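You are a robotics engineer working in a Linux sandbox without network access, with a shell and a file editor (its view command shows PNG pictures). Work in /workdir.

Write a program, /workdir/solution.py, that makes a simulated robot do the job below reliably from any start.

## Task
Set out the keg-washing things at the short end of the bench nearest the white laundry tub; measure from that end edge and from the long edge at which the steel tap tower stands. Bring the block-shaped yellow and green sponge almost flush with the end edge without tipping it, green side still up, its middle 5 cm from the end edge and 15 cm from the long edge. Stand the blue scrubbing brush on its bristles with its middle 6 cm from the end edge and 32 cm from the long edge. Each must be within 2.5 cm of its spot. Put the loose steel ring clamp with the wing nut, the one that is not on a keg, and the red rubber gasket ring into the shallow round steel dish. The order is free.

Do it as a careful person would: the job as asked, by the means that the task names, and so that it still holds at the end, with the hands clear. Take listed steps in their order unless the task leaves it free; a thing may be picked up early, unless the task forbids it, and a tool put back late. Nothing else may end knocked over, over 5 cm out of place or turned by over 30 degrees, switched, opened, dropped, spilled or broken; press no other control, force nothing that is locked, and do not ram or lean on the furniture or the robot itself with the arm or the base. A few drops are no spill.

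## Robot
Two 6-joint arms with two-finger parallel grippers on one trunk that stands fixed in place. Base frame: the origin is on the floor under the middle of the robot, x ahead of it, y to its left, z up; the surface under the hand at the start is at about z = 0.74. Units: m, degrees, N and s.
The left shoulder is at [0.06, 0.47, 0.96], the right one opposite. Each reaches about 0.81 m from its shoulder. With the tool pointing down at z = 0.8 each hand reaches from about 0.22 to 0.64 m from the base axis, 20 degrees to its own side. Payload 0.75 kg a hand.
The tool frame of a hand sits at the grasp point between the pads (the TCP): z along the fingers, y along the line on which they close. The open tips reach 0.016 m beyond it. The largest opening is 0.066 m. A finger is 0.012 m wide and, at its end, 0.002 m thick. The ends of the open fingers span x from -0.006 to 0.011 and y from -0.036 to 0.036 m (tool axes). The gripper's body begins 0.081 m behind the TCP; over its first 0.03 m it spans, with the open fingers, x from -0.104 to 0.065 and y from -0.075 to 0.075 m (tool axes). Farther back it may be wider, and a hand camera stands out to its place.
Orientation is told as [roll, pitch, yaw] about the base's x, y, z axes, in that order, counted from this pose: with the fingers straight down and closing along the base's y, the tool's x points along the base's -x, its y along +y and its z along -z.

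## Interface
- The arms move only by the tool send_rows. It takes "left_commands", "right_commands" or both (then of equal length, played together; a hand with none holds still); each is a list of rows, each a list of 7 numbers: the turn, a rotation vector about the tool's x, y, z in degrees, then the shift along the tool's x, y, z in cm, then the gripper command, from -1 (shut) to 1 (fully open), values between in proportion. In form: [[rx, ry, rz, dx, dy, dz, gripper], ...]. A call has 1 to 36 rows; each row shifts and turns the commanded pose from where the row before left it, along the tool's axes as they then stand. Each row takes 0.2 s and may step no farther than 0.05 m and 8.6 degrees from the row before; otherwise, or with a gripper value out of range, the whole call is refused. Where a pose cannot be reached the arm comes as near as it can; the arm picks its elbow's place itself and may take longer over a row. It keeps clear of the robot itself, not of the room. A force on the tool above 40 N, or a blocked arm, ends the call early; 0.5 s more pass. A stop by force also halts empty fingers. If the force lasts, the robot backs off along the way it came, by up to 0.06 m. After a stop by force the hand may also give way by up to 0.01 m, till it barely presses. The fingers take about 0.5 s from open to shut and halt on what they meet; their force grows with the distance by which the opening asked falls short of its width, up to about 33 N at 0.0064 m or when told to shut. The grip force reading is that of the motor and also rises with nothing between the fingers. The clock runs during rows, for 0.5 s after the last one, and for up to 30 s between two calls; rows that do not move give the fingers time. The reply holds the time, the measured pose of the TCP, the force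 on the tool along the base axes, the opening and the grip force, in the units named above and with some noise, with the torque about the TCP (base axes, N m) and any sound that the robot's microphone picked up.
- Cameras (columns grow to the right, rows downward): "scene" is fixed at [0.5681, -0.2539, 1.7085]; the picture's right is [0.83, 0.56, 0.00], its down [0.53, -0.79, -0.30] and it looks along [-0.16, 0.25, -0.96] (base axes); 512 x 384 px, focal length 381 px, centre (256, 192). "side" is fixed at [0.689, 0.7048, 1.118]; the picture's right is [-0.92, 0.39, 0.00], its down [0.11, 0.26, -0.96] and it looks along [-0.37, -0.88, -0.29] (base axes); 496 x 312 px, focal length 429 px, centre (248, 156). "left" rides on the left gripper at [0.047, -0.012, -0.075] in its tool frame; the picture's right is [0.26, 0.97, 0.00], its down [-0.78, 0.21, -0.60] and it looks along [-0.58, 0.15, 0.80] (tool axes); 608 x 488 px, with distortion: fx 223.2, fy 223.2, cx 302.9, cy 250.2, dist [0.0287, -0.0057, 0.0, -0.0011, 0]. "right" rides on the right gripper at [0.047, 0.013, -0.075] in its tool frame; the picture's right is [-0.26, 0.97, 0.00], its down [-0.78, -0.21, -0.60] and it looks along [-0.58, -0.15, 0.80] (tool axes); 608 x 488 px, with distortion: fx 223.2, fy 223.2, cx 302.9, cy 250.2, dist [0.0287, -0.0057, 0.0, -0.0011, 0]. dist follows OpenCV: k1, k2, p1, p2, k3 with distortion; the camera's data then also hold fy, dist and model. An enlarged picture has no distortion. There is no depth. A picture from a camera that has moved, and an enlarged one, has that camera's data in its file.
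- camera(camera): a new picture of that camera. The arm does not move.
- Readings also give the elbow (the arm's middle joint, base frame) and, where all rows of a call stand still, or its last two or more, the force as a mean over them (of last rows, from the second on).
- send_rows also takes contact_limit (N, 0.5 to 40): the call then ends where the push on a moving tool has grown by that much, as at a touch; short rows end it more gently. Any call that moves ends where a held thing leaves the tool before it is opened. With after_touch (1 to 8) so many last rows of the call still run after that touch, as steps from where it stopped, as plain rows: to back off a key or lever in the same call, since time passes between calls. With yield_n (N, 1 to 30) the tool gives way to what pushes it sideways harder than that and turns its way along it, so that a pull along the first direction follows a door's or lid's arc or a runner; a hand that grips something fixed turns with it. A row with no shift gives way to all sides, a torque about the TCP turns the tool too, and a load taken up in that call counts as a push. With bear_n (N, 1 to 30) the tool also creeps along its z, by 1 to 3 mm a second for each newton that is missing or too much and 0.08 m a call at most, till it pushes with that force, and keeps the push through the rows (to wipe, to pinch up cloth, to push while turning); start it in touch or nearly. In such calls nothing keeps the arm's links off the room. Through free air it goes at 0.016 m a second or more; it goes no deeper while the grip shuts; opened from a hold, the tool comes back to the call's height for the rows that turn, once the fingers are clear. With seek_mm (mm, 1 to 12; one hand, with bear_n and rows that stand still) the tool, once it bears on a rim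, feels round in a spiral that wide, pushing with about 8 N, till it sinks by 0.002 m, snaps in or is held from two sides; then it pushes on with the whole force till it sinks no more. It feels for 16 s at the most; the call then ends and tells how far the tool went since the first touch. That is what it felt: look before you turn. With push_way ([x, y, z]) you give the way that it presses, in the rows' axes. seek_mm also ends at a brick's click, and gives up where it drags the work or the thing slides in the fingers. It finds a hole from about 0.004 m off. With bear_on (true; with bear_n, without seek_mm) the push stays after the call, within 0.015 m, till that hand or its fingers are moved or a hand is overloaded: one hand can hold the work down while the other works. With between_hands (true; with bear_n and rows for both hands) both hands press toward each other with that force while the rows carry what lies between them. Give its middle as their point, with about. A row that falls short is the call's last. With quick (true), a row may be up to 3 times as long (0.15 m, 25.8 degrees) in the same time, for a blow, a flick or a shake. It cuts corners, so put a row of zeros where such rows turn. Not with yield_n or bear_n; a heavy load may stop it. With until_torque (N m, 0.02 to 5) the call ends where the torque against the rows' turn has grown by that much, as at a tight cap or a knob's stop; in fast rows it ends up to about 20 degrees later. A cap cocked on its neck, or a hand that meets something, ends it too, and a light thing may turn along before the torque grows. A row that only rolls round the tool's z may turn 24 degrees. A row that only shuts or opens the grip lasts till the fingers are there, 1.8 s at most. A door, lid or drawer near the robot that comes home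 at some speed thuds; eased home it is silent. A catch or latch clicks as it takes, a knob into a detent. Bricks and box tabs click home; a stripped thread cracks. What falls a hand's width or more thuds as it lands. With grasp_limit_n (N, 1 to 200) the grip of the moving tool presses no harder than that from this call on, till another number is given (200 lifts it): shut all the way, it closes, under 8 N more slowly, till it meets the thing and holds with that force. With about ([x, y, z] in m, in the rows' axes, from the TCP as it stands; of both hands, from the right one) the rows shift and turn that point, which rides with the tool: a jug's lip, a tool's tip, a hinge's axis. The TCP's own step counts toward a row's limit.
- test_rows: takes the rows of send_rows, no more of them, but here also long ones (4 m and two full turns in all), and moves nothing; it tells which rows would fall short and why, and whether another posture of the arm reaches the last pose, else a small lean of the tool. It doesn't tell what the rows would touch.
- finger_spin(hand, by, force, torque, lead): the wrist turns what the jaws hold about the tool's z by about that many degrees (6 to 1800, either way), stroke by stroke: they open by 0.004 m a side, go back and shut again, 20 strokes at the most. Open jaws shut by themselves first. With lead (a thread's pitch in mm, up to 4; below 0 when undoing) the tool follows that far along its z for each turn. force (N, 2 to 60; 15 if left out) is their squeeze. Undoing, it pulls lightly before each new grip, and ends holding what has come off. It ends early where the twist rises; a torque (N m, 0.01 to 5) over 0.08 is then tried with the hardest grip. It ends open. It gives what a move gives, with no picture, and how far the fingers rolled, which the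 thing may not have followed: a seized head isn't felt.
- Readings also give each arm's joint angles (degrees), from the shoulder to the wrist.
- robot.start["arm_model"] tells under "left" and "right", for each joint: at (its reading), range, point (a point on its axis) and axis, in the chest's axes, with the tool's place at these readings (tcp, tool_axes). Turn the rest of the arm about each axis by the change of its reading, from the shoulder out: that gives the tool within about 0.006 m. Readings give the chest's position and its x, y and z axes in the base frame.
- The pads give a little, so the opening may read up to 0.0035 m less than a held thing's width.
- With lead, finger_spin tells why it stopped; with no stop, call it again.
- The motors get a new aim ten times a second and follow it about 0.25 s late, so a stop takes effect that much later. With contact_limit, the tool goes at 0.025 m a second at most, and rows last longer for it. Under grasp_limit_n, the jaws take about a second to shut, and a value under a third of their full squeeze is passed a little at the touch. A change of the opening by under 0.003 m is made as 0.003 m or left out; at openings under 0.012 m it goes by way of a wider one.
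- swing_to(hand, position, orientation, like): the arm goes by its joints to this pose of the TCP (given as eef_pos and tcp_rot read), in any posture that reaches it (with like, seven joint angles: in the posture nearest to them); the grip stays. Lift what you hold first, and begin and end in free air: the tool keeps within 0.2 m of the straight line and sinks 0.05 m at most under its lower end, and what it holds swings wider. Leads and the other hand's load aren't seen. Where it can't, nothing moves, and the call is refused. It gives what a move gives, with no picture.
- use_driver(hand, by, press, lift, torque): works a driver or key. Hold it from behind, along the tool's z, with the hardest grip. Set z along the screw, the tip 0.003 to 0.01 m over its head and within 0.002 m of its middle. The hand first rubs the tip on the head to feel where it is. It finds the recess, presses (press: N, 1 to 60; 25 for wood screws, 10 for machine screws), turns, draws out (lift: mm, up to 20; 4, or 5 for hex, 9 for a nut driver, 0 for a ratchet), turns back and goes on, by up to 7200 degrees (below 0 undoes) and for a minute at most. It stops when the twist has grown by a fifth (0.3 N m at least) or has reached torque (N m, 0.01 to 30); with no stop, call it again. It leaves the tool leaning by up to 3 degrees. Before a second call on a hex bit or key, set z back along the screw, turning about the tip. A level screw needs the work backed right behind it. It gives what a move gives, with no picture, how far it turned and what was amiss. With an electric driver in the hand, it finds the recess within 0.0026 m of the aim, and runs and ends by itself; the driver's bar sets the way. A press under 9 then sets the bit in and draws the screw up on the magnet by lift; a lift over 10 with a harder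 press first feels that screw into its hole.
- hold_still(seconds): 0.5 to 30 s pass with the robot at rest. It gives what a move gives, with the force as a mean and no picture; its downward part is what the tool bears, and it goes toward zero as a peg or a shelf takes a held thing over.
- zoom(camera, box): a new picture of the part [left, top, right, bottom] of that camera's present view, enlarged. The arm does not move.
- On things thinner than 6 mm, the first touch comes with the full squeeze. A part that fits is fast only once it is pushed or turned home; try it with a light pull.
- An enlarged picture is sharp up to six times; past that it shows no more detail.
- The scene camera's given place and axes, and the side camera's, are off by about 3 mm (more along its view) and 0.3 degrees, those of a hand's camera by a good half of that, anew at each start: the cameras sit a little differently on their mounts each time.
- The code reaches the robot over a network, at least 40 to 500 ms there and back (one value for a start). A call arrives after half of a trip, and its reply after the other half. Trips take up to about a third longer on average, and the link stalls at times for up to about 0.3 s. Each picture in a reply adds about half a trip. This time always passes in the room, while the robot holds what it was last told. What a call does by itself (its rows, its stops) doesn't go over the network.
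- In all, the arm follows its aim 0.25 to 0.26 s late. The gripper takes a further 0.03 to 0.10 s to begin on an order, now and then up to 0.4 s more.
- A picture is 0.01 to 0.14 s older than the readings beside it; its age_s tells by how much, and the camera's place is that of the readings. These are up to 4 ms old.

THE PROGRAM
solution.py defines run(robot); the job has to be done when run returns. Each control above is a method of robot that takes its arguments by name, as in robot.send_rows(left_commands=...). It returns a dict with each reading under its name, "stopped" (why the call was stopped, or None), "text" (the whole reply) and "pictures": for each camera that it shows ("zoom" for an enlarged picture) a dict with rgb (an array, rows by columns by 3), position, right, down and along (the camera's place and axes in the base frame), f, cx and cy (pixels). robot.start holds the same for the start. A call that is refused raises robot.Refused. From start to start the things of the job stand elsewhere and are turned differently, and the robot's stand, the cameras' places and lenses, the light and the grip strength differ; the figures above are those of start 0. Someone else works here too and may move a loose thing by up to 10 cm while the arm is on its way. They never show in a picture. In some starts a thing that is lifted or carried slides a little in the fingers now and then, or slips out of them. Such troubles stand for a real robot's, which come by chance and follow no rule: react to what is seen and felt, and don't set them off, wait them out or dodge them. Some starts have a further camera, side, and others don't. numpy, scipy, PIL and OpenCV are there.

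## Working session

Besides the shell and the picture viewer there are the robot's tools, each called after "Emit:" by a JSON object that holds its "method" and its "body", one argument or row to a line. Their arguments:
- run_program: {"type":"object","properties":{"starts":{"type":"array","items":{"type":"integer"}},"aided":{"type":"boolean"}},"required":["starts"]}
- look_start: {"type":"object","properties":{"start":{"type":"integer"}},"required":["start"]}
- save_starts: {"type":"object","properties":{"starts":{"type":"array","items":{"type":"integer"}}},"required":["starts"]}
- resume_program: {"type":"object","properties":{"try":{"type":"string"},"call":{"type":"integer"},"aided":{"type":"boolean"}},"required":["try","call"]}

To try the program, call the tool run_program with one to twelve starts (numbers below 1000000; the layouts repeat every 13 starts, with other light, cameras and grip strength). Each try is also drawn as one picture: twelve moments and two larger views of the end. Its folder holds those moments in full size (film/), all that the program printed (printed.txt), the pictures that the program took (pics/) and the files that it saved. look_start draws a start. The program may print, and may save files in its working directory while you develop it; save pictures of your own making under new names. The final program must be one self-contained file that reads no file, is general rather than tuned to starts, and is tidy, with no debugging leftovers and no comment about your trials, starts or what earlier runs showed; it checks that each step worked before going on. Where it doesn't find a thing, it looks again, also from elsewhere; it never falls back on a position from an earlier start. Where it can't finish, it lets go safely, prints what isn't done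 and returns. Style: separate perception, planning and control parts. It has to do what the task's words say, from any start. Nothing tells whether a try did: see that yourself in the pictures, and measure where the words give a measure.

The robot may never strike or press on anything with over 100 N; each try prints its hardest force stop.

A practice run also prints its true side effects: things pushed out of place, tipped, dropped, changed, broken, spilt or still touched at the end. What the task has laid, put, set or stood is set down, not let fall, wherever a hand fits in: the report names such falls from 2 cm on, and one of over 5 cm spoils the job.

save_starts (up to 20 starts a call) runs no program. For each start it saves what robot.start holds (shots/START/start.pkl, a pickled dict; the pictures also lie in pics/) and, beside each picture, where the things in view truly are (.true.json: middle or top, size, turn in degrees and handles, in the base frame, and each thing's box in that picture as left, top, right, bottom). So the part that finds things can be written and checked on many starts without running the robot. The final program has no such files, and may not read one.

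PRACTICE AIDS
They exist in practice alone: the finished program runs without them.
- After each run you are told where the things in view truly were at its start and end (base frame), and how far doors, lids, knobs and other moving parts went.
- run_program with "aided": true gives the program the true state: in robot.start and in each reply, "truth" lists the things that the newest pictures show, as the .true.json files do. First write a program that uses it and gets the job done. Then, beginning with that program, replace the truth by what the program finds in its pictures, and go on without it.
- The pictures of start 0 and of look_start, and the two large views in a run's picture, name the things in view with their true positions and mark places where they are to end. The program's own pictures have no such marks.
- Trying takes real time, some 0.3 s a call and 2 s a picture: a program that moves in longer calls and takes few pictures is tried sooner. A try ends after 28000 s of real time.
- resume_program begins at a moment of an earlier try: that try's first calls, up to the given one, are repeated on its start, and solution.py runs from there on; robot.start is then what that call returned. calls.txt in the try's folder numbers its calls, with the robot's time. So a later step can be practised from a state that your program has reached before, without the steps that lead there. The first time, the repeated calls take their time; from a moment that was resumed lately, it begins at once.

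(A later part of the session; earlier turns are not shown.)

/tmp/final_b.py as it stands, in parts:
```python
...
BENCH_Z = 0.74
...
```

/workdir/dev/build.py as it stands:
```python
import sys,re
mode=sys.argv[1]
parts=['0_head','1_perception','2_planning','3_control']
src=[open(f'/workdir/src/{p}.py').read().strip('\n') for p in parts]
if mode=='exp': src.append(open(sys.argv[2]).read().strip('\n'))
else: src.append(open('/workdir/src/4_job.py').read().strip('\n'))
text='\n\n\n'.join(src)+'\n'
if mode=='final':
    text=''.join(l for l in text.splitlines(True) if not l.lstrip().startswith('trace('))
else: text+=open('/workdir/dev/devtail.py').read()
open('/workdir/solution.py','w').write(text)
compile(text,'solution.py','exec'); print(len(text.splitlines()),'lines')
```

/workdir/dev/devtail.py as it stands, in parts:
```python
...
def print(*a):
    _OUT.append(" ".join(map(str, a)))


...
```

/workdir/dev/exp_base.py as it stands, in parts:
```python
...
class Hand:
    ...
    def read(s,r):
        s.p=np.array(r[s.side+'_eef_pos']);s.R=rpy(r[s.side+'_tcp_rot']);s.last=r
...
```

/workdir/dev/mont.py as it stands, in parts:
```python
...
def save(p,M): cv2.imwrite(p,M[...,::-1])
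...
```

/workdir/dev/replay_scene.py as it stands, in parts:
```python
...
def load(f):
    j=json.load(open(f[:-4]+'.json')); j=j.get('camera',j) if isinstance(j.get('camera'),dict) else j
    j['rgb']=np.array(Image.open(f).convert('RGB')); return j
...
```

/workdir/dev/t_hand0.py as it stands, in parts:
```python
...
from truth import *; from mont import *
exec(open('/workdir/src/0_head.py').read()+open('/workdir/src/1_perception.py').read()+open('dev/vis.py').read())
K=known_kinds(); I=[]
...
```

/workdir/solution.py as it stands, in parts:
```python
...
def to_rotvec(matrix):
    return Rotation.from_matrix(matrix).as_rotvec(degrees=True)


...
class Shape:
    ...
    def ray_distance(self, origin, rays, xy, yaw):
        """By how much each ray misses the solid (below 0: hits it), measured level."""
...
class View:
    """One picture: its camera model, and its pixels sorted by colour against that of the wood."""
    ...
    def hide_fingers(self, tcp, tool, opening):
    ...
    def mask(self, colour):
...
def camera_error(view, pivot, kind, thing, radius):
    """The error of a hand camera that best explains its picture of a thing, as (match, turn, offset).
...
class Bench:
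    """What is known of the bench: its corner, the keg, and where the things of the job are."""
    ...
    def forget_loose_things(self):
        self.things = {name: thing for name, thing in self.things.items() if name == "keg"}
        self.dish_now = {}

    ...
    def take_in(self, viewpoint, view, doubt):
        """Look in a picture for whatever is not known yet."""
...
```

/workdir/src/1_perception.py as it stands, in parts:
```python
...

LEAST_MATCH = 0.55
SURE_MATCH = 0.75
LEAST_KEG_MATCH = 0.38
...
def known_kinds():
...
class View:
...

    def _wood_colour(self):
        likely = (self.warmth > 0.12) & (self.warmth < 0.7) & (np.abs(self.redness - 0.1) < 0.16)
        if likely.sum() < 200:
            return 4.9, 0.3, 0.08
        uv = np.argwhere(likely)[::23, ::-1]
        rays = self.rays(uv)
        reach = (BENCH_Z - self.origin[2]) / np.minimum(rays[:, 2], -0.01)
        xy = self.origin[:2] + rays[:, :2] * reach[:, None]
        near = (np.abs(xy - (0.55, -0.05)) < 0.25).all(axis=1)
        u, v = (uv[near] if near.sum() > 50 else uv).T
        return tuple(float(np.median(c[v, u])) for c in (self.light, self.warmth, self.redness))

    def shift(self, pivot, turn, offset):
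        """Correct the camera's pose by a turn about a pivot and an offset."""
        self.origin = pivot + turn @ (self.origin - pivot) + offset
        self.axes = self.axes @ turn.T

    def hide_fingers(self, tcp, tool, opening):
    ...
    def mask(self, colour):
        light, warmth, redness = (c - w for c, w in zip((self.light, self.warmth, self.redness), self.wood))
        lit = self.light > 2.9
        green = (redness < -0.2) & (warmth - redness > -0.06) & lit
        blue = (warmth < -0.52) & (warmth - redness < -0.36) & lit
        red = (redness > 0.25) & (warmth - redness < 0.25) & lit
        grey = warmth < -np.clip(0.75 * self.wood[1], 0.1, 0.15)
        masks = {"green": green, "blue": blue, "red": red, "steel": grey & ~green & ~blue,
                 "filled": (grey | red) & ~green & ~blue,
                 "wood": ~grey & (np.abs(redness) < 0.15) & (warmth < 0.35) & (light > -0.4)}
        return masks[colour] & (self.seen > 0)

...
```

```bash
cd /workdir; cat dev/replay_scene.py; python dev/replay_scene.py runs/025_start50054; cat dev/t_sight.py
```

```text
import sys,glob,json,numpy as np
sys.path.insert(0,'.')
from PIL import Image
import solution as S
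def load(f):
    j=json.load(open(f[:-4]+'.json')); j=j.get('camera',j) if isinstance(j.get('camera'),dict) else j
    j['rgb']=np.array(Image.open(f).convert('RGB')); return j
if __name__=='__main__':
    b=S.Bench()
    for f in sorted(glob.glob(sys.argv[1]+'/pics/*_scene.png'))[1:]:
        b.forget_loose_things(); b.take_in('scene',S.View(load(f)),0.0)
        print(f[-13:], " ".join(f"{n[0]}={(1000*t.xy).round().astype(int)}/{t.yaw:.0f}/{t.match:.2f}" for n,t in b.things.items()), b.in_dish)
006_scene.png k=[ 430 -411]/0/1.07 d=[ 613 -163]/0/1.00 g=[361 -45]/0/1.00 c=[ 354 -234]/9/0.91 b=[590  78]/-0/1.00 s=[361 165]/0/0.98 set()
063_scene.png k=[ 430 -411]/0/1.07 d=[ 603 -161]/0/0.97 g=[ 576 -153]/0/0.80 c=[ 354 -234]/8/0.91 b=[590  78]/-0/1.00 s=[362 165]/0/0.98 {'gasket'}
073_scene.png k=[ 430 -411]/0/1.07 d=[ 603 -161]/0/0.97 g=[ 576 -153]/0/0.81 c=[ 354 -234]/8/0.91 b=[590  78]/-0/1.00 s=[362 165]/0/0.98 {'gasket'}
082_scene.png k=[ 430 -411]/0/1.07 d=[ 603 -161]/0/0.97 g=[ 576 -153]/0/0.80 c=[ 353 -234]/9/0.91 b=[590  78]/-0/1.00 s=[362 165]/0/0.98 {'gasket'}
091_scene.png k=[ 430 -411]/0/1.07 d=[ 603 -161]/0/0.97 g=[ 576 -153]/0/0.80 c=[ 354 -234]/8/0.90 b=[590  78]/-0/1.00 s=[362 164]/0/0.98 {'gasket'}
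100_scene.png k=[ 430 -411]/0/1.07 d=[ 603 -161]/0/0.97 g=[ 576 -153]/0/0.78 c=[ 354 -234]/9/0.90 b=[590  78]/-0/1.00 s=[361 164]/0/0.98 {'gasket'}
113_scene.png k=[ 430 -411]/0/1.07 d=[ 603 -161]/0/0.97 g=[ 576 -153]/0/0.79 c=[ 353 -234]/9/0.90 b=[590  78]/-0/1.00 s=[362 165]/0/0.98 {'gasket'}
121_scene.png k=[ 430 -411]/0/1.07 d=[ 603 -161]/0/0.97 g=[ 576 -153]/0/0.79 c=[ 354 -234]/9/0.92 b=[590  78]/-0/1.00 s=[362 165]/0/0.98 {'gasket'}
165_scene.png k=[ 430 -411]/0/1.07 d=[ 603 -161]/0/0.97 g=[ 576 -153]/0/0.81 c=[ 354 -234]/9/0.91 b=[600 228]/-0/1.00 s=[362 165]/0/0.98 {'gasket'}
190_scene.png k=[ 430 -411]/0/1.07 d=[ 603 -161]/0/0.97 g=[ 576 -153]/0/0.80 c=[ 353 -234]/8/0.91 b=[600 228]/-0/1.00 s=[423 163]/-1/0.98 {'gasket'}
215_scene.png k=[ 430 -411]/0/1.07 d=[ 603 -161]/0/0.97 g=[ 576 -153]/0/0.80 c=[ 353 -234]/9/0.91 b=[600 228]/-0/1.00 s=[425 236]/2/0.98 {'gasket'}
import sys,glob,pickle,copy,numpy as np
sys.path.insert(0,'.')
import solution as S
from scipy.spatial.transform import Rotation as R
K=S.known_kinds()
out=[]
for f in sorted(glob.glob('runs/01[79]*/log.pkl')+glob.glob('runs/02*/log.pkl')):
    L=pickle.load(open(f,'rb')); prev=None
    for e in L:
        if e[0]=='send_rows': rd=e
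        if e[0]=='camera': last=e
        if e[0]=='sight':
            side=last[2]; st=last[5]; r=rd[4]
            at=np.array(r[side+'_eef_pos']); A=R.from_euler('xyz',r[side+'_tcp_rot'],degrees=True).as_matrix()@S.TOOL_DOWN
            v=S.View(last[4]['pictures'][side]); v.shift(at,st['turn'],st['offset']); p=at+st['offset']
            v.hide_fingers(p,st['turn']@A,r[side+'_width'])
            th=S.Thing(e[4],e[5]); k=K[e[1]]
            radius=0.014 if prev==e[1] and e[1]!='dish' and last[1]-pn<7 else 0.04
            prev,pn=e[1],last[1]
            _,shown=S.spot_near(v,k,th,radius)
            row=[]
            for rough in (0.02,0.003):
                w=copy.copy(v); t,o=S.settle_camera(w,p,[(k,th,shown)],rough)
                row.append((S.agreement(w,k,th.xy,th.yaw),S.to_rotvec(t),o))
            out.append((f[5:17],last[1],e[1],radius,row))
for f,n,name,radius,(a,b) in out:
    d=1000*np.linalg.norm(a[2]-b[2])
    if abs(a[0]-b[0])>0.03 or d>1.5 or a[0]<0.7: print(f,n,name,radius,f"{a[0]:.2f} {b[0]:.2f} d={d:.1f}",a[1].round(1),(1000*a[2]).round(),b[1].round(1),(1000*b[2]).round())
print(len(out))
```

View /workdir/runs/025_start50054/pics/068_right.png

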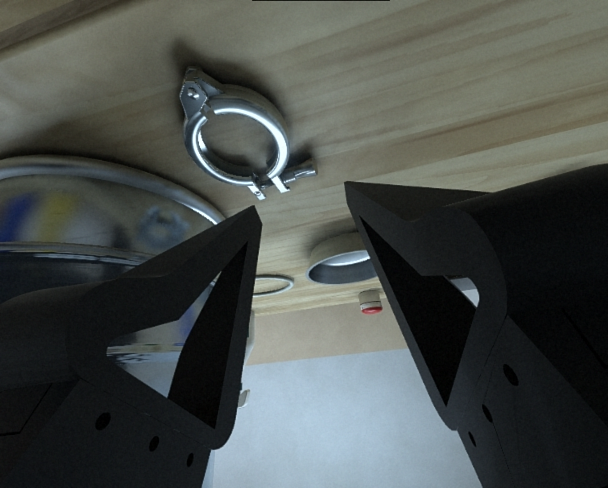

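View /workdir/runs/025_start50054/pics/063_scene.png

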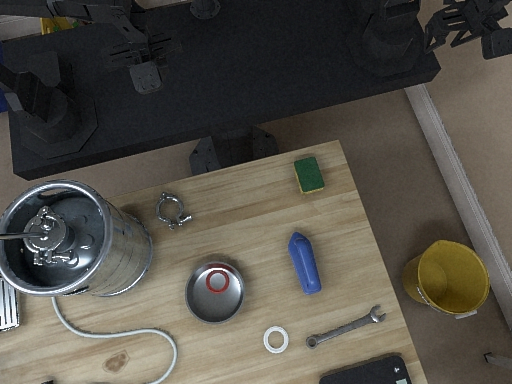

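```bash
cd /workdir; sed -n 60,80p runs/025_start50054/calls.txt | cut -c1-400; cat runs/025_start50054/pics/068_right.json; cat > dev/t_mask.py <<'EOF'
import sys,numpy as np,cv2
sys.path.insert(0,'.'); sys.path.insert(0,'dev')
import solution as S
from replay_scene import load
from PIL import Image
ims=[]
for f in sys.argv[2:]:
    v=S.View(load(f)); m=v.mask(sys.argv[1])
    print(f,np.round(v.wood,3))
    o=v.rgb.copy(); o[m]=(0.5*o[m]+0.5*np.array([255,0,255])).astype(np.uint8)
    ims.append(o[:300])
Image.fromarray(np.vstack([np.hstack(ims[i:i+2]) if len(ims[i:i+2])==2 else np.hstack([ims[i],0*ims[i]]) for i in range(0,len(ims),2)])).save('/tmp/m.png')
EOF
python dev/t_mask.py steel runs/025_start50054/pics/{068,078,087,096,105,108}_right.png
```

```text
60 102.4 s send_rows
61 102.5 s camera
62 105.4 s send_rows
63 105.6 s camera
64 107.1 s send_rows
65 109.7 s send_rows
66 109.8 s camera
67 116.5 s send_rows
68 116.6 s camera
69 121.5 s send_rows
70 121.6 s camera
71 123.0 s send_rows
72 125.9 s send_rows
73 126.0 s camera
74 132.6 s send_rows
75 132.7 s camera
76 135.8 s send_rows
77 135.9 s camera
78 137.3 s send_rows
79 140.6 s send_rows
80 140.7 s camera
{"position": [0.2434, -0.1836, 0.906], "right": [0.279, 0.9563, 0.0875], "down": [0.4048, -0.1998, 0.8924], "along": [0.8708, -0.2135, -0.4428], "f": 223.2, "cx": 302.9, "cy": 250.2, "fy": 223.2, "dist": [0.0287, -0.0057, 0.0, -0.0011, 0], "model": "radial", "age_s": 0.045}runs/025_start50054/pics/068_right.png [ 4.724e+00  1.480e-01 -3.000e-03]
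runs/025_start50054/pics/078_right.png [ 4.605e+00  1.480e-01 -3.000e-03]
runs/025_start50054/pics/087_right.png [ 4.698  0.142 -0.008]
runs/025_start50054/pics/096_right.png [ 4.002  0.144 -0.014]
runs/025_start50054/pics/105_right.png [ 4.609  0.141 -0.007]
runs/025_start50054/pics/108_right.png [ 4.644  0.139 -0.005]
```

View /tmp/m.png

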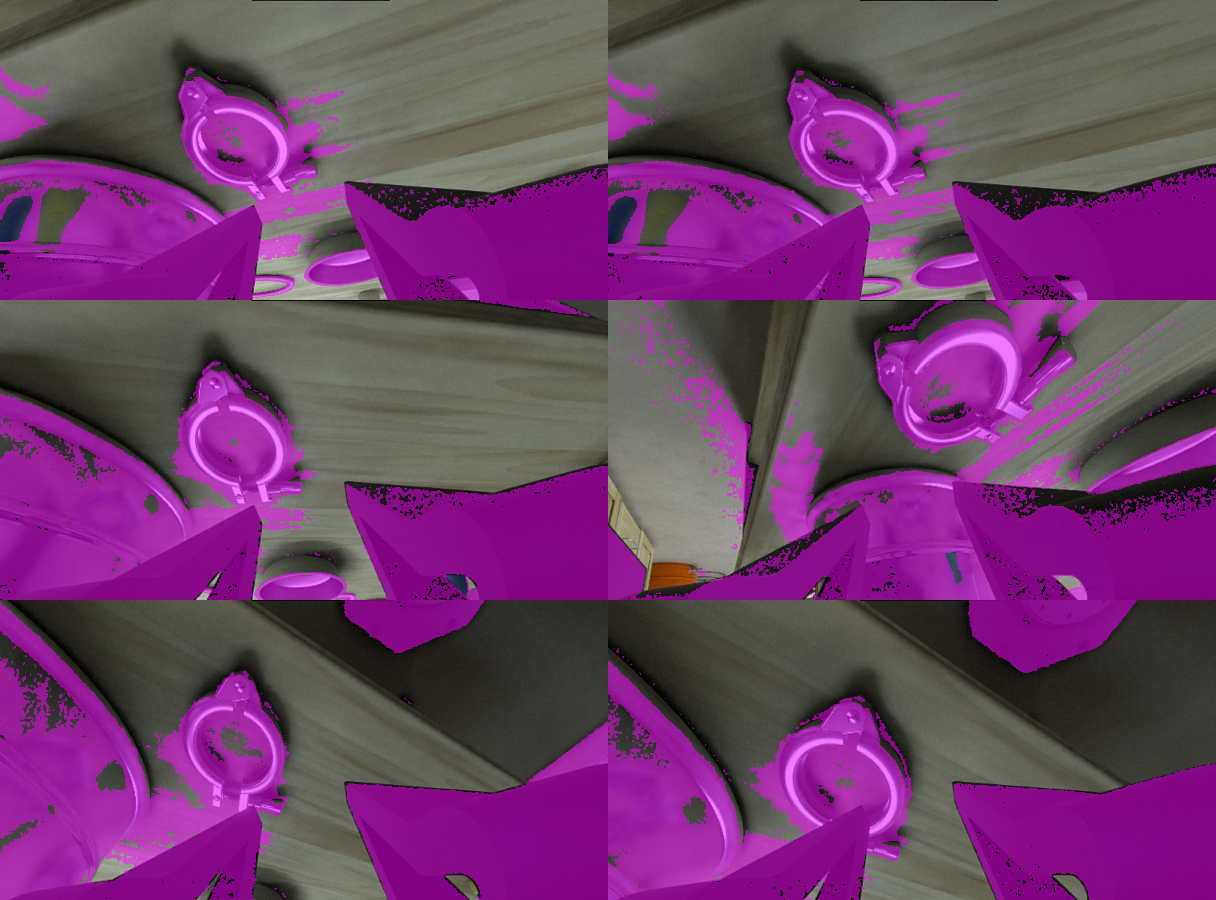

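```bash
cd /workdir; cat > dev/t_warm.py <<'EOF'
import sys,numpy as np,cv2
sys.path.insert(0,'.'); sys.path.insert(0,'dev')
import solution as S
from replay_scene import load
import matplotlib; matplotlib.use('Agg'); import matplotlib.pyplot as plt
fs=sys.argv[1:]
fig,ax=plt.subplots((len(fs)+1)//2,2,figsize=(13,3.3*((len(fs)+1)//2)),squeeze=False)
for f,a in zip(fs,ax.ravel()):
    v=S.View(load(f)); im=a.imshow(v.warmth[:300],vmin=-0.35,vmax=0.45,cmap='turbo'); plt.colorbar(im,ax=a); a.set_title(f[-26:]+' %.2f'%v.wood[1])
plt.tight_layout(); plt.savefig('/tmp/m.png',dpi=90)
EOF
python dev/t_warm.py runs/025_start50054/pics/{068,087,096,105}_right.png || echo nomatplotlib
```

```text
nomatplotlibTraceback (most recent call last):
  File "/workdir/dev/t_warm.py", line 5, in <module>
    import matplotlib; matplotlib.use('Agg'); import matplotlib.pyplot as plt
    ^^^^^^^^^^^^^^^^^
ModuleNotFoundError: No module named 'matplotlib'
```

```bash
cd /workdir; cat > dev/t_warm.py <<'EOF'
import sys,numpy as np,cv2
sys.path.insert(0,'.'); sys.path.insert(0,'dev')
import solution as S
from replay_scene import load
from PIL import Image
ims=[]
def col(w): return cv2.applyColorMap(np.clip((w+0.35)/0.8*255,0,255).astype(np.uint8),cv2.COLORMAP_TURBO)[...,::-1]
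for f in sys.argv[1:]:
    v=S.View(load(f)); ims.append(col(v.warmth[:300])); print(f,np.round(v.wood,3))
im=np.vstack([np.hstack(ims[i:i+2]) if len(ims[i:i+2])==2 else np.hstack([ims[i],0*ims[i]]) for i in range(0,len(ims),2)])
bar=np.ascontiguousarray(col(np.tile(np.linspace(-0.35,0.45,im.shape[1]),(30,1))))
for w in np.arange(-0.3,0.45,0.1): cv2.putText(bar,'%.1f'%w,(int((w+0.35)/0.8*im.shape[1])-12,20),0,0.5,(0,0,0),1)
Image.fromarray(np.vstack([im,bar])).save('/tmp/m.png')
EOF
python dev/t_warm.py runs/025_start50054/pics/{068,087,096,105}_right.png runs/025_start30032/pics/{056,061}_right.png
```

```text
runs/025_start50054/pics/068_right.png [ 4.724e+00  1.480e-01 -3.000e-03]
runs/025_start50054/pics/087_right.png [ 4.698  0.142 -0.008]
runs/025_start50054/pics/096_right.png [ 4.002  0.144 -0.014]
runs/025_start50054/pics/105_right.png [ 4.609  0.141 -0.007]
runs/025_start30032/pics/056_right.png [4.915 0.287 0.081]
runs/025_start30032/pics/061_right.png [4.824 0.289 0.083]
```

View /tmp/m.png

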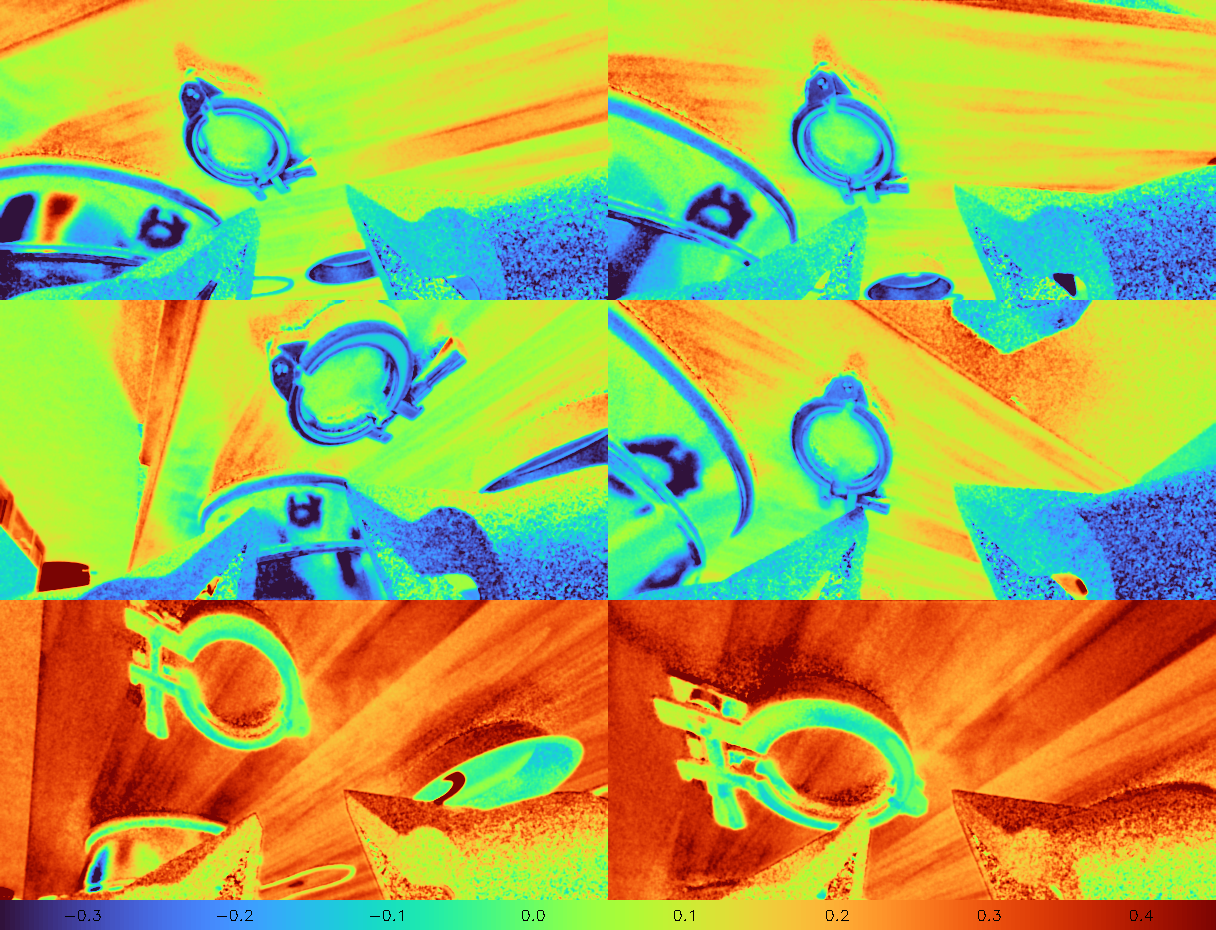

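```bash
cd /workdir; cat > dev/t_wood.py <<'EOF'
import sys,glob,numpy as np,cv2
sys.path.insert(0,'.'); sys.path.insert(0,'dev')
import solution as S
from replay_scene import load
def wood_new(self):
    uv = np.argwhere(self.light > 3.6)[::23, ::-1]
    if len(uv)<20: return None
    rays = self.rays(uv)
    reach = (S.BENCH_Z - self.origin[2]) / np.minimum(rays[:, 2], -0.01)
    xy = self.origin[:2] + rays[:, :2] * reach[:, None]
    near = (np.abs(xy - (0.55, -0.05)) < 0.25).all(axis=1)
    u, v = (uv[near] if near.sum() > 50 else uv).T
    c=np.column_stack([a[v,u] for a in (self.light,self.warmth,self.redness)])
    c=c[np.abs(c[:,2]-0.08)<0.22]
    w=np.quantile(c[:,1],0.8)
    for _ in range(5):
        m=np.median(c[np.abs(c[:,1]-w)<0.13],axis=0); w=m[1]
    return m,near.sum()
rows=[]
for f in sorted(glob.glob('shots/*/pics/*.png'))+sorted(glob.glob('runs/02[015]*/pics/*.png')):
    try: p=load(f)
    except Exception as e: continue
    v=S.View(p); n=wood_new(v)
    rows.append((f,v.wood,n))
import pickle; pickle.dump(rows,open('/tmp/wood.pkl','wb'))
for cam in ('scene','side','left','right'):
    r=[x for x in rows if x[0].endswith(cam+'.png')]
    o=np.array([x[1] for x in r]); n=np.array([x[2][0] for x in r])
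    print(cam,len(r),'old',np.quantile(o[:,1],[0,.05,.5,.95,1]).round(3),'new',np.quantile(n[:,1],[0,.05,.5,.95,1]).round(3),'red',np.quantile(n[:,2],[0,.05,.5,.95,1]).round(3),'light',np.quantile(n[:,0],[0,.05,.5,.95,1]).round(2))
for f,o,(n,k) in rows:
    if abs(o[1]-n[1])>0.035: print(f,np.round(o,2),n.round(2),k)
EOF
time python dev/t_wood.py
```

```text
scene 177 old [0.191 0.199 0.309 0.426 0.496] new [0.187 0.198 0.307 0.428 0.501] red [0.025 0.04  0.07  0.144 0.17 ] light [4.69 4.88 4.99 5.19 5.3 ]
side 65 old [0.167 0.209 0.298 0.415 0.459] new [0.1   0.198 0.295 0.418 0.468] red [-0.017  0.04   0.077  0.137  0.153] light [4.82 4.89 4.97 5.11 5.27]
left 160 old [0.175 0.192 0.289 0.373 0.383] new [0.17  0.191 0.304 0.381 0.393] red [0.022 0.038 0.075 0.131 0.144] light [4.74 4.82 4.98 5.13 5.24]
right 239 old [0.132 0.143 0.292 0.403 0.43 ] new [-0.     0.095  0.296  0.411  0.448] red [-0.094 -0.026  0.077  0.134  0.154] light [4.38 4.67 4.9  5.12 5.29]
shots/31/pics/000_right.png [ 4.57  0.14 -0.04] [ 4.96 -0.   -0.09] 1913
shots/8/pics/000_left.png [4.6  0.32 0.11] [4.91 0.37 0.12] 1143
runs/021_start3003/pics/000_side.png [4.88 0.17 0.  ] [ 5.06  0.1  -0.02] 1179
runs/021_start7011/pics/193_left.png [3.1  0.24 0.08] [4.98 0.29 0.09] 676
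runs/025_start50054/pics/000_right.png [ 4.79  0.16 -0.  ] [ 4.91  0.09 -0.03] 1748
runs/025_start50054/pics/009_right.png [ 4.87  0.13 -0.01] [ 4.92  0.07 -0.04] 3759
runs/025_start50054/pics/011_right.png [ 4.73  0.15 -0.  ] [ 4.81  0.1  -0.02] 4473
runs/025_start50054/pics/016_right.png [4.75 0.16 0.  ] [ 4.81  0.09 -0.03] 5440
runs/025_start50054/pics/041_right.png [ 4.85  0.13 -0.01] [ 4.84  0.05 -0.04] 4606
runs/025_start50054/pics/066_right.png [ 4.84  0.13 -0.01] [ 4.89  0.07 -0.03] 3706
runs/025_start50054/pics/068_right.png [ 4.72  0.15 -0.  ] [ 4.8   0.1  -0.02] 3680
runs/025_start50054/pics/076_right.png [ 4.95  0.13 -0.01] [ 5.07  0.02 -0.03] 3731
runs/025_start50054/pics/078_right.png [ 4.61  0.15 -0.  ] [ 4.68  0.1  -0.02] 3572
runs/025_start50054/pics/085_right.png [ 4.83  0.13 -0.01] [ 4.89  0.07 -0.03] 3754
runs/025_start50054/pics/087_right.png [ 4.7   0.14 -0.01] [ 4.74  0.1  -0.02] 2825
runs/025_start50054/pics/093_right.png [ 4.81  0.14 -0.01] [ 4.9   0.1  -0.03] 2675
runs/025_start50054/pics/096_right.png [ 4.    0.14 -0.01] [ 4.67  0.07 -0.04] 2420
runs/025_start50054/pics/102_right.png [ 4.88  0.13 -0.01] [ 4.94  0.08 -0.03] 4156
runs/025_start50054/pics/105_right.png [ 4.61  0.14 -0.01] [ 4.66  0.1  -0.03] 1993
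runs/025_start50054/pics/108_right.png [ 4.64  0.14 -0.01] [ 4.69  0.09 -0.03] 2171
runs/025_start50054/pics/115_right.png [ 4.88  0.13 -0.01] [ 4.93  0.07 -0.03] 3698
runs/025_start50054/pics/118_right.png [ 4.68  0.15 -0.  ] [ 4.75  0.1  -0.02] 3603
real	0m12.437s
user	0m11.557s
sys	0m0.530s
```

```bash
cd /workdir; python - <<'EOF'
import re
p='src/1_perception.py'; s=open(p).read()
old=s[s.index("    def _wood_colour(self):"):s.index("    def shift(self, pivot, turn, offset):")]
new='''    def _wood_colour(self):
        """The commonest of the warmer colours on the bench, whatever the camera's colour cast."""
        uv = np.argwhere((self.light > 3.6) & (np.abs(self.redness - 0.06) < 0.24))[::23, ::-1]
        if len(uv) < 10:
            return 4.9, 0.3, 0.08
        rays = self.rays(uv)
        reach = (BENCH_Z - self.origin[2]) / np.minimum(rays[:, 2], -0.01)
        xy = self.origin[:2] + rays[:, :2] * reach[:, None]
        near = (np.abs(xy - (0.55, -0.05)) < 0.25).all(axis=1)
        u, v = (uv[near] if near.sum() > 50 else uv).T
        colours = np.column_stack([c[v, u] for c in (self.light, self.warmth, self.redness)])
        wood = colours[np.argsort(colours[:, 1])[int(0.8 * len(colours))]]
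        for _ in range(5):
            wood = np.median(colours[np.abs(colours[:, 1] - wood[1]) < 0.13], axis=0)
        return tuple(wood)

'''
s=s.replace(old,new)
s=s.replace("grey = warmth < -np.clip(0.75 * self.wood[1], 0.1, 0.15)","grey = warmth < -GREY")
s=s.replace("LEAST_MATCH = 0.55\n","GREY = 0.15\nLEAST_MATCH = 0.55\n")
open(p,'w').write(s)
EOF
grep -n "wood=" src/*.py; grep -n "View(" src/*.py; python dev/build.py dev; cp /tmp/final_b.py /tmp/sol_b.py
cat > dev/t_cast.py <<'EOF'
import sys,glob,json,numpy as np
sys.path.insert(0,'.'); sys.path.insert(0,'dev'); sys.path.insert(0,'/tmp')
import solution as S, sol_b as B
from replay_scene import load
K=S.known_kinds()
print(json.dumps(json.load(open('shots/3/pics/000_scene.true.json')))[:900])
EOF
python dev/t_cast.py; ls dev
```

```text
src/1_perception.py:138:    def __init__(self, picture, wood=None):
src/3_control.py:205:        view = View(self.robot.camera(camera=self.side)["pictures"][self.side])
src/4_job.py:24:                yield camera, View(self.robot.camera(camera=camera)["pictures"][camera]), doubt
1612 lines
{"time_s": 0.0, "things": [{"name": "sponge", "centre": [0.327, 0.14, 0.756], "corners": [[0.282, 0.17, 0.769], [0.282, 0.11, 0.743], [0.372, 0.11, 0.743], [0.372, 0.17, 0.743]], "top_z": 0.772, "box": [325, 200, 361, 246]}, {"name": "bench", "top": [0.55, -0.515, 0.74], "size": [1.46, 0.52], "yaw": 90.0}, {"name": "scrubbing brush", "centre": [0.541, 0.093, 0.782], "size": [0.163, 0.063, 0.084], "yaw": -180.0, "tilt": 0, "foot_top_z": [0.74, 0.824], "handles": [[0.551, 0.093, 0.815]], "box": [284, 270, 321, 346]}, {"name": "spare clamp", "centre": [0.329, -0.162, 0.749], "size": [0.108, 0.045, 0.017], "yaw": -134.0, "tilt": 1, "foot_top_z": [0.74, 0.759], "box": [217, 181, 233, 215]}, {"name":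 "steel parts dish", "centre": [0.521, -0.248, 0.76], "size": [0.152, 0.152, 0.04], "yaw": -1.0, "tilt": 0, "foot_top_z": [0.74, 0.78], "box": [127, 222, 195, 290]}, {"name": "red spare gasket", "c
build.py
devtail.py
exp_base.py
exp_drag.py
exp_look.py
fric.py
geo.py
kegdist.py
lag.py
mont.py
reg0.py
reg1.py
replay_scene.py
showlog.py
sights.py
t_cast.py
t_dish.py
t_false.py
t_hand0.py
t_keg.py
t_keg2.py
t_keg3.py
t_list.py
t_look.py
t_look2.py
t_mask.py
t_plan.py
t_push.py
t_rand.py
t_ring.py
t_scene.py
t_sight.py
t_warm.py
t_wood.py
truth.py
vis.py
```

```bash
cd /workdir; cat > dev/t_cast.py <<'EOF'
import sys,glob,json,pickle,os,numpy as np
sys.path.insert(0,'.'); sys.path.insert(0,'dev'); sys.path.insert(0,'/tmp')
import solution as S, sol_b as B
from replay_scene import load
from multiprocessing import Pool
K=S.known_kinds(); KB=B.known_kinds()
MOUNT={'left':([0.047,-0.012,-0.075],[[0.26,0.97,0],[-0.78,0.21,-0.60],[-0.58,0.15,0.80]]),'right':([0.047,0.013,-0.075],[[-0.26,0.97,0],[-0.78,-0.21,-0.60],[-0.58,-0.15,0.80]])}
def tool(p,side):
    at,ax=MOUNT[side]; u,_,vt=np.linalg.svd(np.array(ax)); ax=u@vt
    C=np.array([p['right'],p['down'],p['along']]); T=C.T@ax
    return np.array(p['position'])-T@at,T
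def one(run):
    S.GREY=0.15
    b=S.Bench(); out=[]
    fs=sorted(glob.glob(run+'/pics/*.png'))
    for f in fs:
        if '/000_' in f: continue
        p=load(f)
        if f.endswith('scene.png'):
            if 'clamp' in b.in_dish: break
            S.GREY=0.15; b.forget_loose_things(); b.take_in('scene',S.View(p),0.0); continue
        if f.endswith('side.png'): continue
        side='left' if f.endswith('left.png') else 'right'
        tcp,T=tool(p,side)
        for name in ('clamp','dish'):
            if name not in b.things: continue
            th=b.things[name]
            if np.linalg.norm(tcp[:2]-th.xy)>0.09 or tcp[2]>0.93 or (name=='dish' and tcp[2]<0.84): continue
            row=[]
            for g in (None,0.11,0.13,0.15,0.17,0.2):
                M=B if g is None else S
                if g: S.GREY=g
                v=M.View(p); v.hide_fingers(tcp,T,0.04)
                m,t,o=M.camera_error(v,tcp,(KB if g is None else K)[name],th,0.04)
                row.append((m,o))
            out.append((f,name,v.wood[1],row))
    return out
if __name__=='__main__':
    runs=sorted(glob.glob('runs/019*')+glob.glob('runs/020*')+glob.glob('runs/021*')+glob.glob('runs/025*'))
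    with Pool(2) as P: res=sum(P.map(one,runs),[])
    pickle.dump(res,open('/tmp/cast.pkl','wb'))
    for name in ('clamp','dish'):
        for f,n,w,row in sorted(res,key=lambda r:r[2]):
            if n==name: print(f[5:].replace('/pics',''),n,'%.2f'%w,' '.join('%.2f'%m for m,o in row))
EOF
time python dev/t_cast.py > /tmp/cast.txt; python - <<'EOF'
import pickle,numpy as np
res=pickle.load(open('/tmp/cast.pkl','rb'))
for name in ('clamp','dish'):
    M=np.array([[m for m,o in r[3]] for r in res if r[1]==name]); print(name,len(M)); print(np.quantile(M,[0,.05,.1,.25,.5],axis=0).round(2))
EOF
grep clamp /tmp/cast.txt
```

```text
clamp 59
[[0.23 0.23 0.23 0.22 0.17 0.16]
 [0.49 0.56 0.55 0.54 0.53 0.28]
 [0.54 0.8  0.76 0.74 0.72 0.53]
 [0.77 0.83 0.85 0.83 0.81 0.75]
 [0.85 0.87 0.88 0.86 0.85 0.81]]
dish 60
[[0.58 0.57 0.59 0.57 0.57 0.54]
 [0.7  0.61 0.6  0.68 0.69 0.59]
 [0.76 0.78 0.8  0.81 0.77 0.62]
 [0.84 0.87 0.89 0.89 0.85 0.8 ]
 [0.93 0.94 0.94 0.94 0.93 0.91]]
025_start50054/096_right.png clamp 0.07 0.51 0.89 0.88 0.85 0.81 0.71
025_start50054/108_right.png clamp 0.09 0.63 0.89 0.93 0.94 0.91 0.90
025_start50054/105_right.png clamp 0.10 0.59 0.87 0.93 0.95 0.95 0.93
025_start50054/068_right.png clamp 0.10 0.53 0.86 0.89 0.92 0.86 0.78
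025_start50054/118_right.png clamp 0.10 0.51 0.85 0.90 0.92 0.92 0.88
025_start50054/078_right.png clamp 0.10 0.54 0.86 0.90 0.91 0.91 0.89
025_start50054/087_right.png clamp 0.10 0.56 0.83 0.88 0.93 0.94 0.87
021_start3003/068_right.png clamp 0.18 0.80 0.84 0.80 0.64 0.64 0.53
021_start3003/106_right.png clamp 0.19 0.83 0.86 0.84 0.81 0.78 0.71
021_start3003/109_right.png clamp 0.20 0.77 0.83 0.82 0.75 0.72 0.54
025_start70076/087_right.png clamp 0.21 0.88 0.89 0.89 0.87 0.86 0.83
025_start70076/083_right.png clamp 0.21 0.88 0.89 0.88 0.87 0.85 0.81
020_start38/074_right.png clamp 0.21 0.76 0.80 0.78 0.78 0.75 0.80
020_start38/070_right.png clamp 0.22 0.88 0.89 0.88 0.86 0.85 0.84
021_start3003/077_right.png clamp 0.24 0.88 0.88 0.89 0.90 0.89 0.85
021_start4005/011_right.png clamp 0.24 0.23 0.23 0.23 0.22 0.17 0.16
021_start3003/082_right.png clamp 0.24 0.85 0.83 0.84 0.85 0.85 0.84
020_start136/089_right.png clamp 0.24 0.88 0.90 0.89 0.88 0.87 0.85
019_start130/065_right.png clamp 0.25 0.78 0.83 0.81 0.78 0.72 0.26
020_start136/084_right.png clamp 0.25 0.87 0.89 0.88 0.86 0.85 0.81
021_start4005/069_right.png clamp 0.26 0.88 0.90 0.89 0.88 0.86 0.82
025_start20021/011_right.png clamp 0.27 0.30 0.30 0.30 0.30 0.29 0.29
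025_start20021/042_right.png clamp 0.27 0.57 0.59 0.58 0.57 0.56 0.53
021_start4005/074_right.png clamp 0.28 0.90 0.95 0.93 0.91 0.89 0.86
025_start30032/056_right.png clamp 0.28 0.85 0.88 0.86 0.84 0.83 0.80
025_start20021/097_right.png clamp 0.29 0.83 0.86 0.85 0.82 0.80 0.77
021_start5007/070_right.png clamp 0.29 0.87 0.90 0.88 0.87 0.85 0.81
025_start30032/061_right.png clamp 0.29 0.85 0.87 0.86 0.85 0.84 0.67
021_start5007/075_right.png clamp 0.29 0.86 0.87 0.86 0.85 0.83 0.81
019_start133/073_right.png clamp 0.29 0.88 0.85 0.87 0.88 0.87 0.85
019_start130/076_right.png clamp 0.29 0.87 0.88 0.89 0.88 0.89 0.85
021_start2001/066_right.png clamp 0.29 0.82 0.87 0.87 0.85 0.79 0.75
021_start2001/070_right.png clamp 0.30 0.85 0.81 0.82 0.81 0.82 0.73
019_start135/073_right.png clamp 0.30 0.90 0.93 0.91 0.90 0.86 0.82
019_start130/081_right.png clamp 0.30 0.85 0.82 0.85 0.86 0.84 0.83
019_start133/069_right.png clamp 0.30 0.87 0.91 0.90 0.89 0.87 0.82
019_start135/076_right.png clamp 0.30 0.87 0.94 0.91 0.89 0.85 0.81
025_start20021/101_right.png clamp 0.31 0.88 0.96 0.92 0.86 0.87 0.80
025_start10010/065_right.png clamp 0.32 0.77 0.83 0.74 0.77 0.75 0.51
019_start132/066_right.png clamp 0.33 0.87 0.90 0.88 0.87 0.85 0.81
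025_start10010/070_right.png clamp 0.34 0.69 0.76 0.74 0.69 0.73 0.65
019_start132/070_right.png clamp 0.34 0.85 0.87 0.87 0.85 0.83 0.79
021_start6009/073_right.png clamp 0.34 0.87 0.86 0.88 0.88 0.87 0.85
019_start131/011_right.png clamp 0.34 0.23 0.23 0.23 0.23 0.23 0.23
021_start6009/069_right.png clamp 0.35 0.86 0.92 0.91 0.88 0.86 0.82
020_start139/070_right.png clamp 0.35 0.88 0.91 0.90 0.88 0.87 0.84
021_start7011/069_right.png clamp 0.35 0.93 0.89 0.92 0.94 0.93 0.88
020_start139/076_right.png clamp 0.36 0.87 0.89 0.87 0.84 0.85 0.84
019_start131/065_right.png clamp 0.36 0.82 0.88 0.87 0.84 0.79 0.75
021_start7011/073_right.png clamp 0.37 0.87 0.81 0.86 0.86 0.86 0.84
019_start131/069_right.png clamp 0.38 0.84 0.91 0.90 0.85 0.84 0.82
020_start137/095_right.png clamp 0.39 0.74 0.81 0.79 0.80 0.80 0.75
020_start137/090_right.png clamp 0.40 0.84 0.86 0.85 0.85 0.82 0.78
020_start141/074_right.png clamp 0.40 0.91 0.88 0.92 0.92 0.90 0.88
025_start60065/073_right.png clamp 0.40 0.89 0.92 0.92 0.89 0.87 0.83
025_start60065/076_right.png clamp 0.41 0.89 0.93 0.90 0.90 0.87 0.81
025_start40043/077_right.png clamp 0.41 0.88 0.84 0.87 0.88 0.86 0.84
025_start40043/073_right.png clamp 0.42 0.86 0.91 0.90 0.88 0.86 0.83
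020_start141/079_right.png clamp 0.42 0.86 0.78 0.76 0.83 0.87 0.87
real	2m7.361s
user	3m51.750s
sys	0m1.199s
```

```bash
cd /workdir; sed -i 's/^GREY = 0.15$/GREY = 0.13/' src/1_perception.py; python dev/build.py dev; cat dev/t_scene.py; cat dev/t_false.py; grep dish /tmp/cast.txt | awk '$6<0.8'
```

```text
1612 lines
import sys,time,glob; sys.path.insert(0,'/workdir/dev')
from truth import *
exec(open('/workdir/src/0_head.py').read()+open('/workdir/src/1_perception.py').read())
t=time.time(); K=known_kinds(); print(time.time()-t)
N={'sponge':'sponge','brush':'scrubbing brush','clamp':'spare clamp','gasket':'red spare gasket','dish':'steel parts dish'}
for s in range(40):
    T=truth(s); T0=truth(s%13); t=time.time()
    v=View(start(s)['pictures']['scene']); c=find_corner(v)
    tc=np.array(T0['bench']['top'][:2])+(-0.28,0.75)
    e=c.xy-tc; k=find_keg(v,c)
    out=f"{s:2d} c{(1000*e).round().astype(int)} {c.yaw:5.2f} keg{(1000*(k.xy-tc-(0.16,-0.705)-e)).round().astype(int)} {k.match:.2f}"
    g=Grid((0.2,-0.55),(0.85,0.5),0.002); al=(c.measure(g.xy)>-0.01).all(-1)&(np.linalg.norm(g.xy-k.xy,axis=-1)>0.14)
    for n,kind in K.items():
        th=find_thing(v,kind,g,al); tr=T.get(N[n],T0.get(N[n])); p=np.array(tr['centre'][:2])
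        if n=='clamp': p=p+turn2(tr['yaw'])@(0,0.016)
        dy=wrap(th.yaw-tr.get('yaw',0)-(180 if n=='brush' else 0)) if kind.period else 0
        out+=f" |{n[:2]} {(1000*(th.xy-p-e)).round().astype(int)} {dy:.0f} {th.match:.2f}"
    print(out,f'{time.time()-t:.1f}s')
import sys,glob,numpy as np
sys.path.insert(0,'.'); sys.path.insert(0,'dev')
import solution as S
from replay_scene import load
b=S.Bench(); res=[]
files=[sorted(glob.glob(d+'/pics/*_scene.png'))[1] for d in sorted(glob.glob('runs/01[79]*')+glob.glob('runs/02*')) if len(glob.glob(d+'/pics/*_scene.png'))>2]
files+=sorted(glob.glob('shots/*/pics/*scene.png'))
for f in files:
    b.things={}; b.corner=None; b.in_dish=set()
    v=S.View(load(f)); b.take_in('scene',v,0)
    free=b._away_from('keg',0.137)&b._away_from('dish',0.095)
    if b.corner: free&=(b.corner.measure(b.AREA.xy)>0).all(axis=-1)
    row={}
    for name in ('clamp','gasket','dish','brush','sponge'):
        t=b.things.get(name)
        fr=(free if name=='clamp' else b._away_from('keg',0.137))&b._away_from(name,0.1)
        g=S.find_thing(v,b.kinds[name],b.AREA,fr)
        row[name]=(t.match if t else np.nan,g.match,*g.xy)
    res.append((f,row))
import pickle; pickle.dump(res,open('/tmp/false.pkl','wb'))
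for name in res[0][1]:
    a=np.array([r[name] for _,r in res])
    print(name,'true',np.sort(a[:,0])[:8].round(2),'n nan',np.isnan(a[:,0]).sum())
    k=np.argsort(-a[:,1])[:6]; print('   false',[(round(a[i,1],2),tuple(a[i,2:].round(2).tolist())) for i in k])
print([(f[:18],round(r['clamp'][0],2)) for f,r in res if r['clamp'][0]<0.8])
025_start50054/076_right.png dish 0.03 0.77 0.61 0.61 0.59 0.57 0.54
020_start136/116_right.png dish 0.25 0.67 0.62 0.66 0.69 0.71 0.71
021_start5007/101_right.png dish 0.30 0.58 0.61 0.60 0.58 0.57 0.55
025_start30032/086_right.png dish 0.31 0.58 0.59 0.59 0.57 0.57 0.54
020_start139/067_right.png dish 0.32 0.84 0.85 0.59 0.84 0.83 0.81
025_start40043/071_right.png dish 0.44 0.92 0.57 0.60 0.91 0.91 0.86
```

```bash
cd /workdir; cat > dev/t_fit.py <<'EOF'
import sys,glob,numpy as np,cv2
sys.path.insert(0,'.'); sys.path.insert(0,'dev')
import solution as S
from replay_scene import load
from t_cast import tool
from PIL import Image
from copy import copy
K=S.known_kinds(); name=sys.argv[1]; ims=[]
for f in sys.argv[2:]:
    run=f[:f.index('/pics')]; b=S.Bench()
    sc=[g for g in sorted(glob.glob(run+'/pics/*_scene.png')) if g<f][-1]
    b.take_in('scene',S.View(load(sc)),0.0); th=b.things[name]
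    p=load(f); side='left' if f.endswith('left.png') else 'right'; tcp,T=tool(p,side)
    v=S.View(p); v.hide_fingers(tcp,T,0.04)
    m,t,o=S.camera_error(v,tcp,K[name],th,0.04)
    print(f,np.round(v.wood,2),round(m,2),S.to_rotvec(t).round(1),(1000*o).round())
    w=copy(v); w.shift(tcp,t,o)
    im=v.rgb.copy(); mk=v.mask(K[name].colour); im[mk]=(0.6*im[mk]+0.4*np.array([255,0,255])).astype(np.uint8)
    uv=np.argwhere(np.ones(im.shape[:2]))[:,::-1]
    for vv,c in ((v,(255,255,0)),(w,(0,255,0))):
        r=vv.rays(uv); d=K[name].shape.ray_distance(vv.origin,r,th.xy,th.yaw).reshape(im.shape[:2])
        e=cv2.morphologyEx((d<=0).astype(np.uint8),cv2.MORPH_GRADIENT,np.ones((2,2),np.uint8))>0
        im[e]=c
    ims.append(im[:340])
Image.fromarray(np.vstack([np.hstack(ims[i:i+2]) if len(ims[i:i+2])==2 else np.hstack([ims[i],0*ims[i]]) for i in range(0,len(ims),2)])).save('/tmp/m.png')
EOF
python dev/t_fit.py dish runs/025_start50054/pics/076_right.png runs/020_start139/pics/067_right.png runs/025_start40043/pics/071_right.png runs/025_start30032/pics/086_right.png
```

```text
runs/025_start50054/pics/076_right.png [ 5.06  0.03 -0.03] 0.61 [-0.1 -0.8  1.2] [ 3. 14.  1.]
runs/020_start139/pics/067_right.png [4.93 0.32 0.08] 0.85 [ 1.5  0.  -0.9] [ -1. -10.  -7.]
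runs/025_start40043/pics/071_right.png [4.65 0.44 0.15] 0.6 [-0.1 -2.2 -0.6] [-4. -4. -2.]
runs/025_start30032/pics/086_right.png [4.83 0.31 0.09] 0.59 [ 3.5  4.4 -0.9] [-11.  -8.   1.]
```

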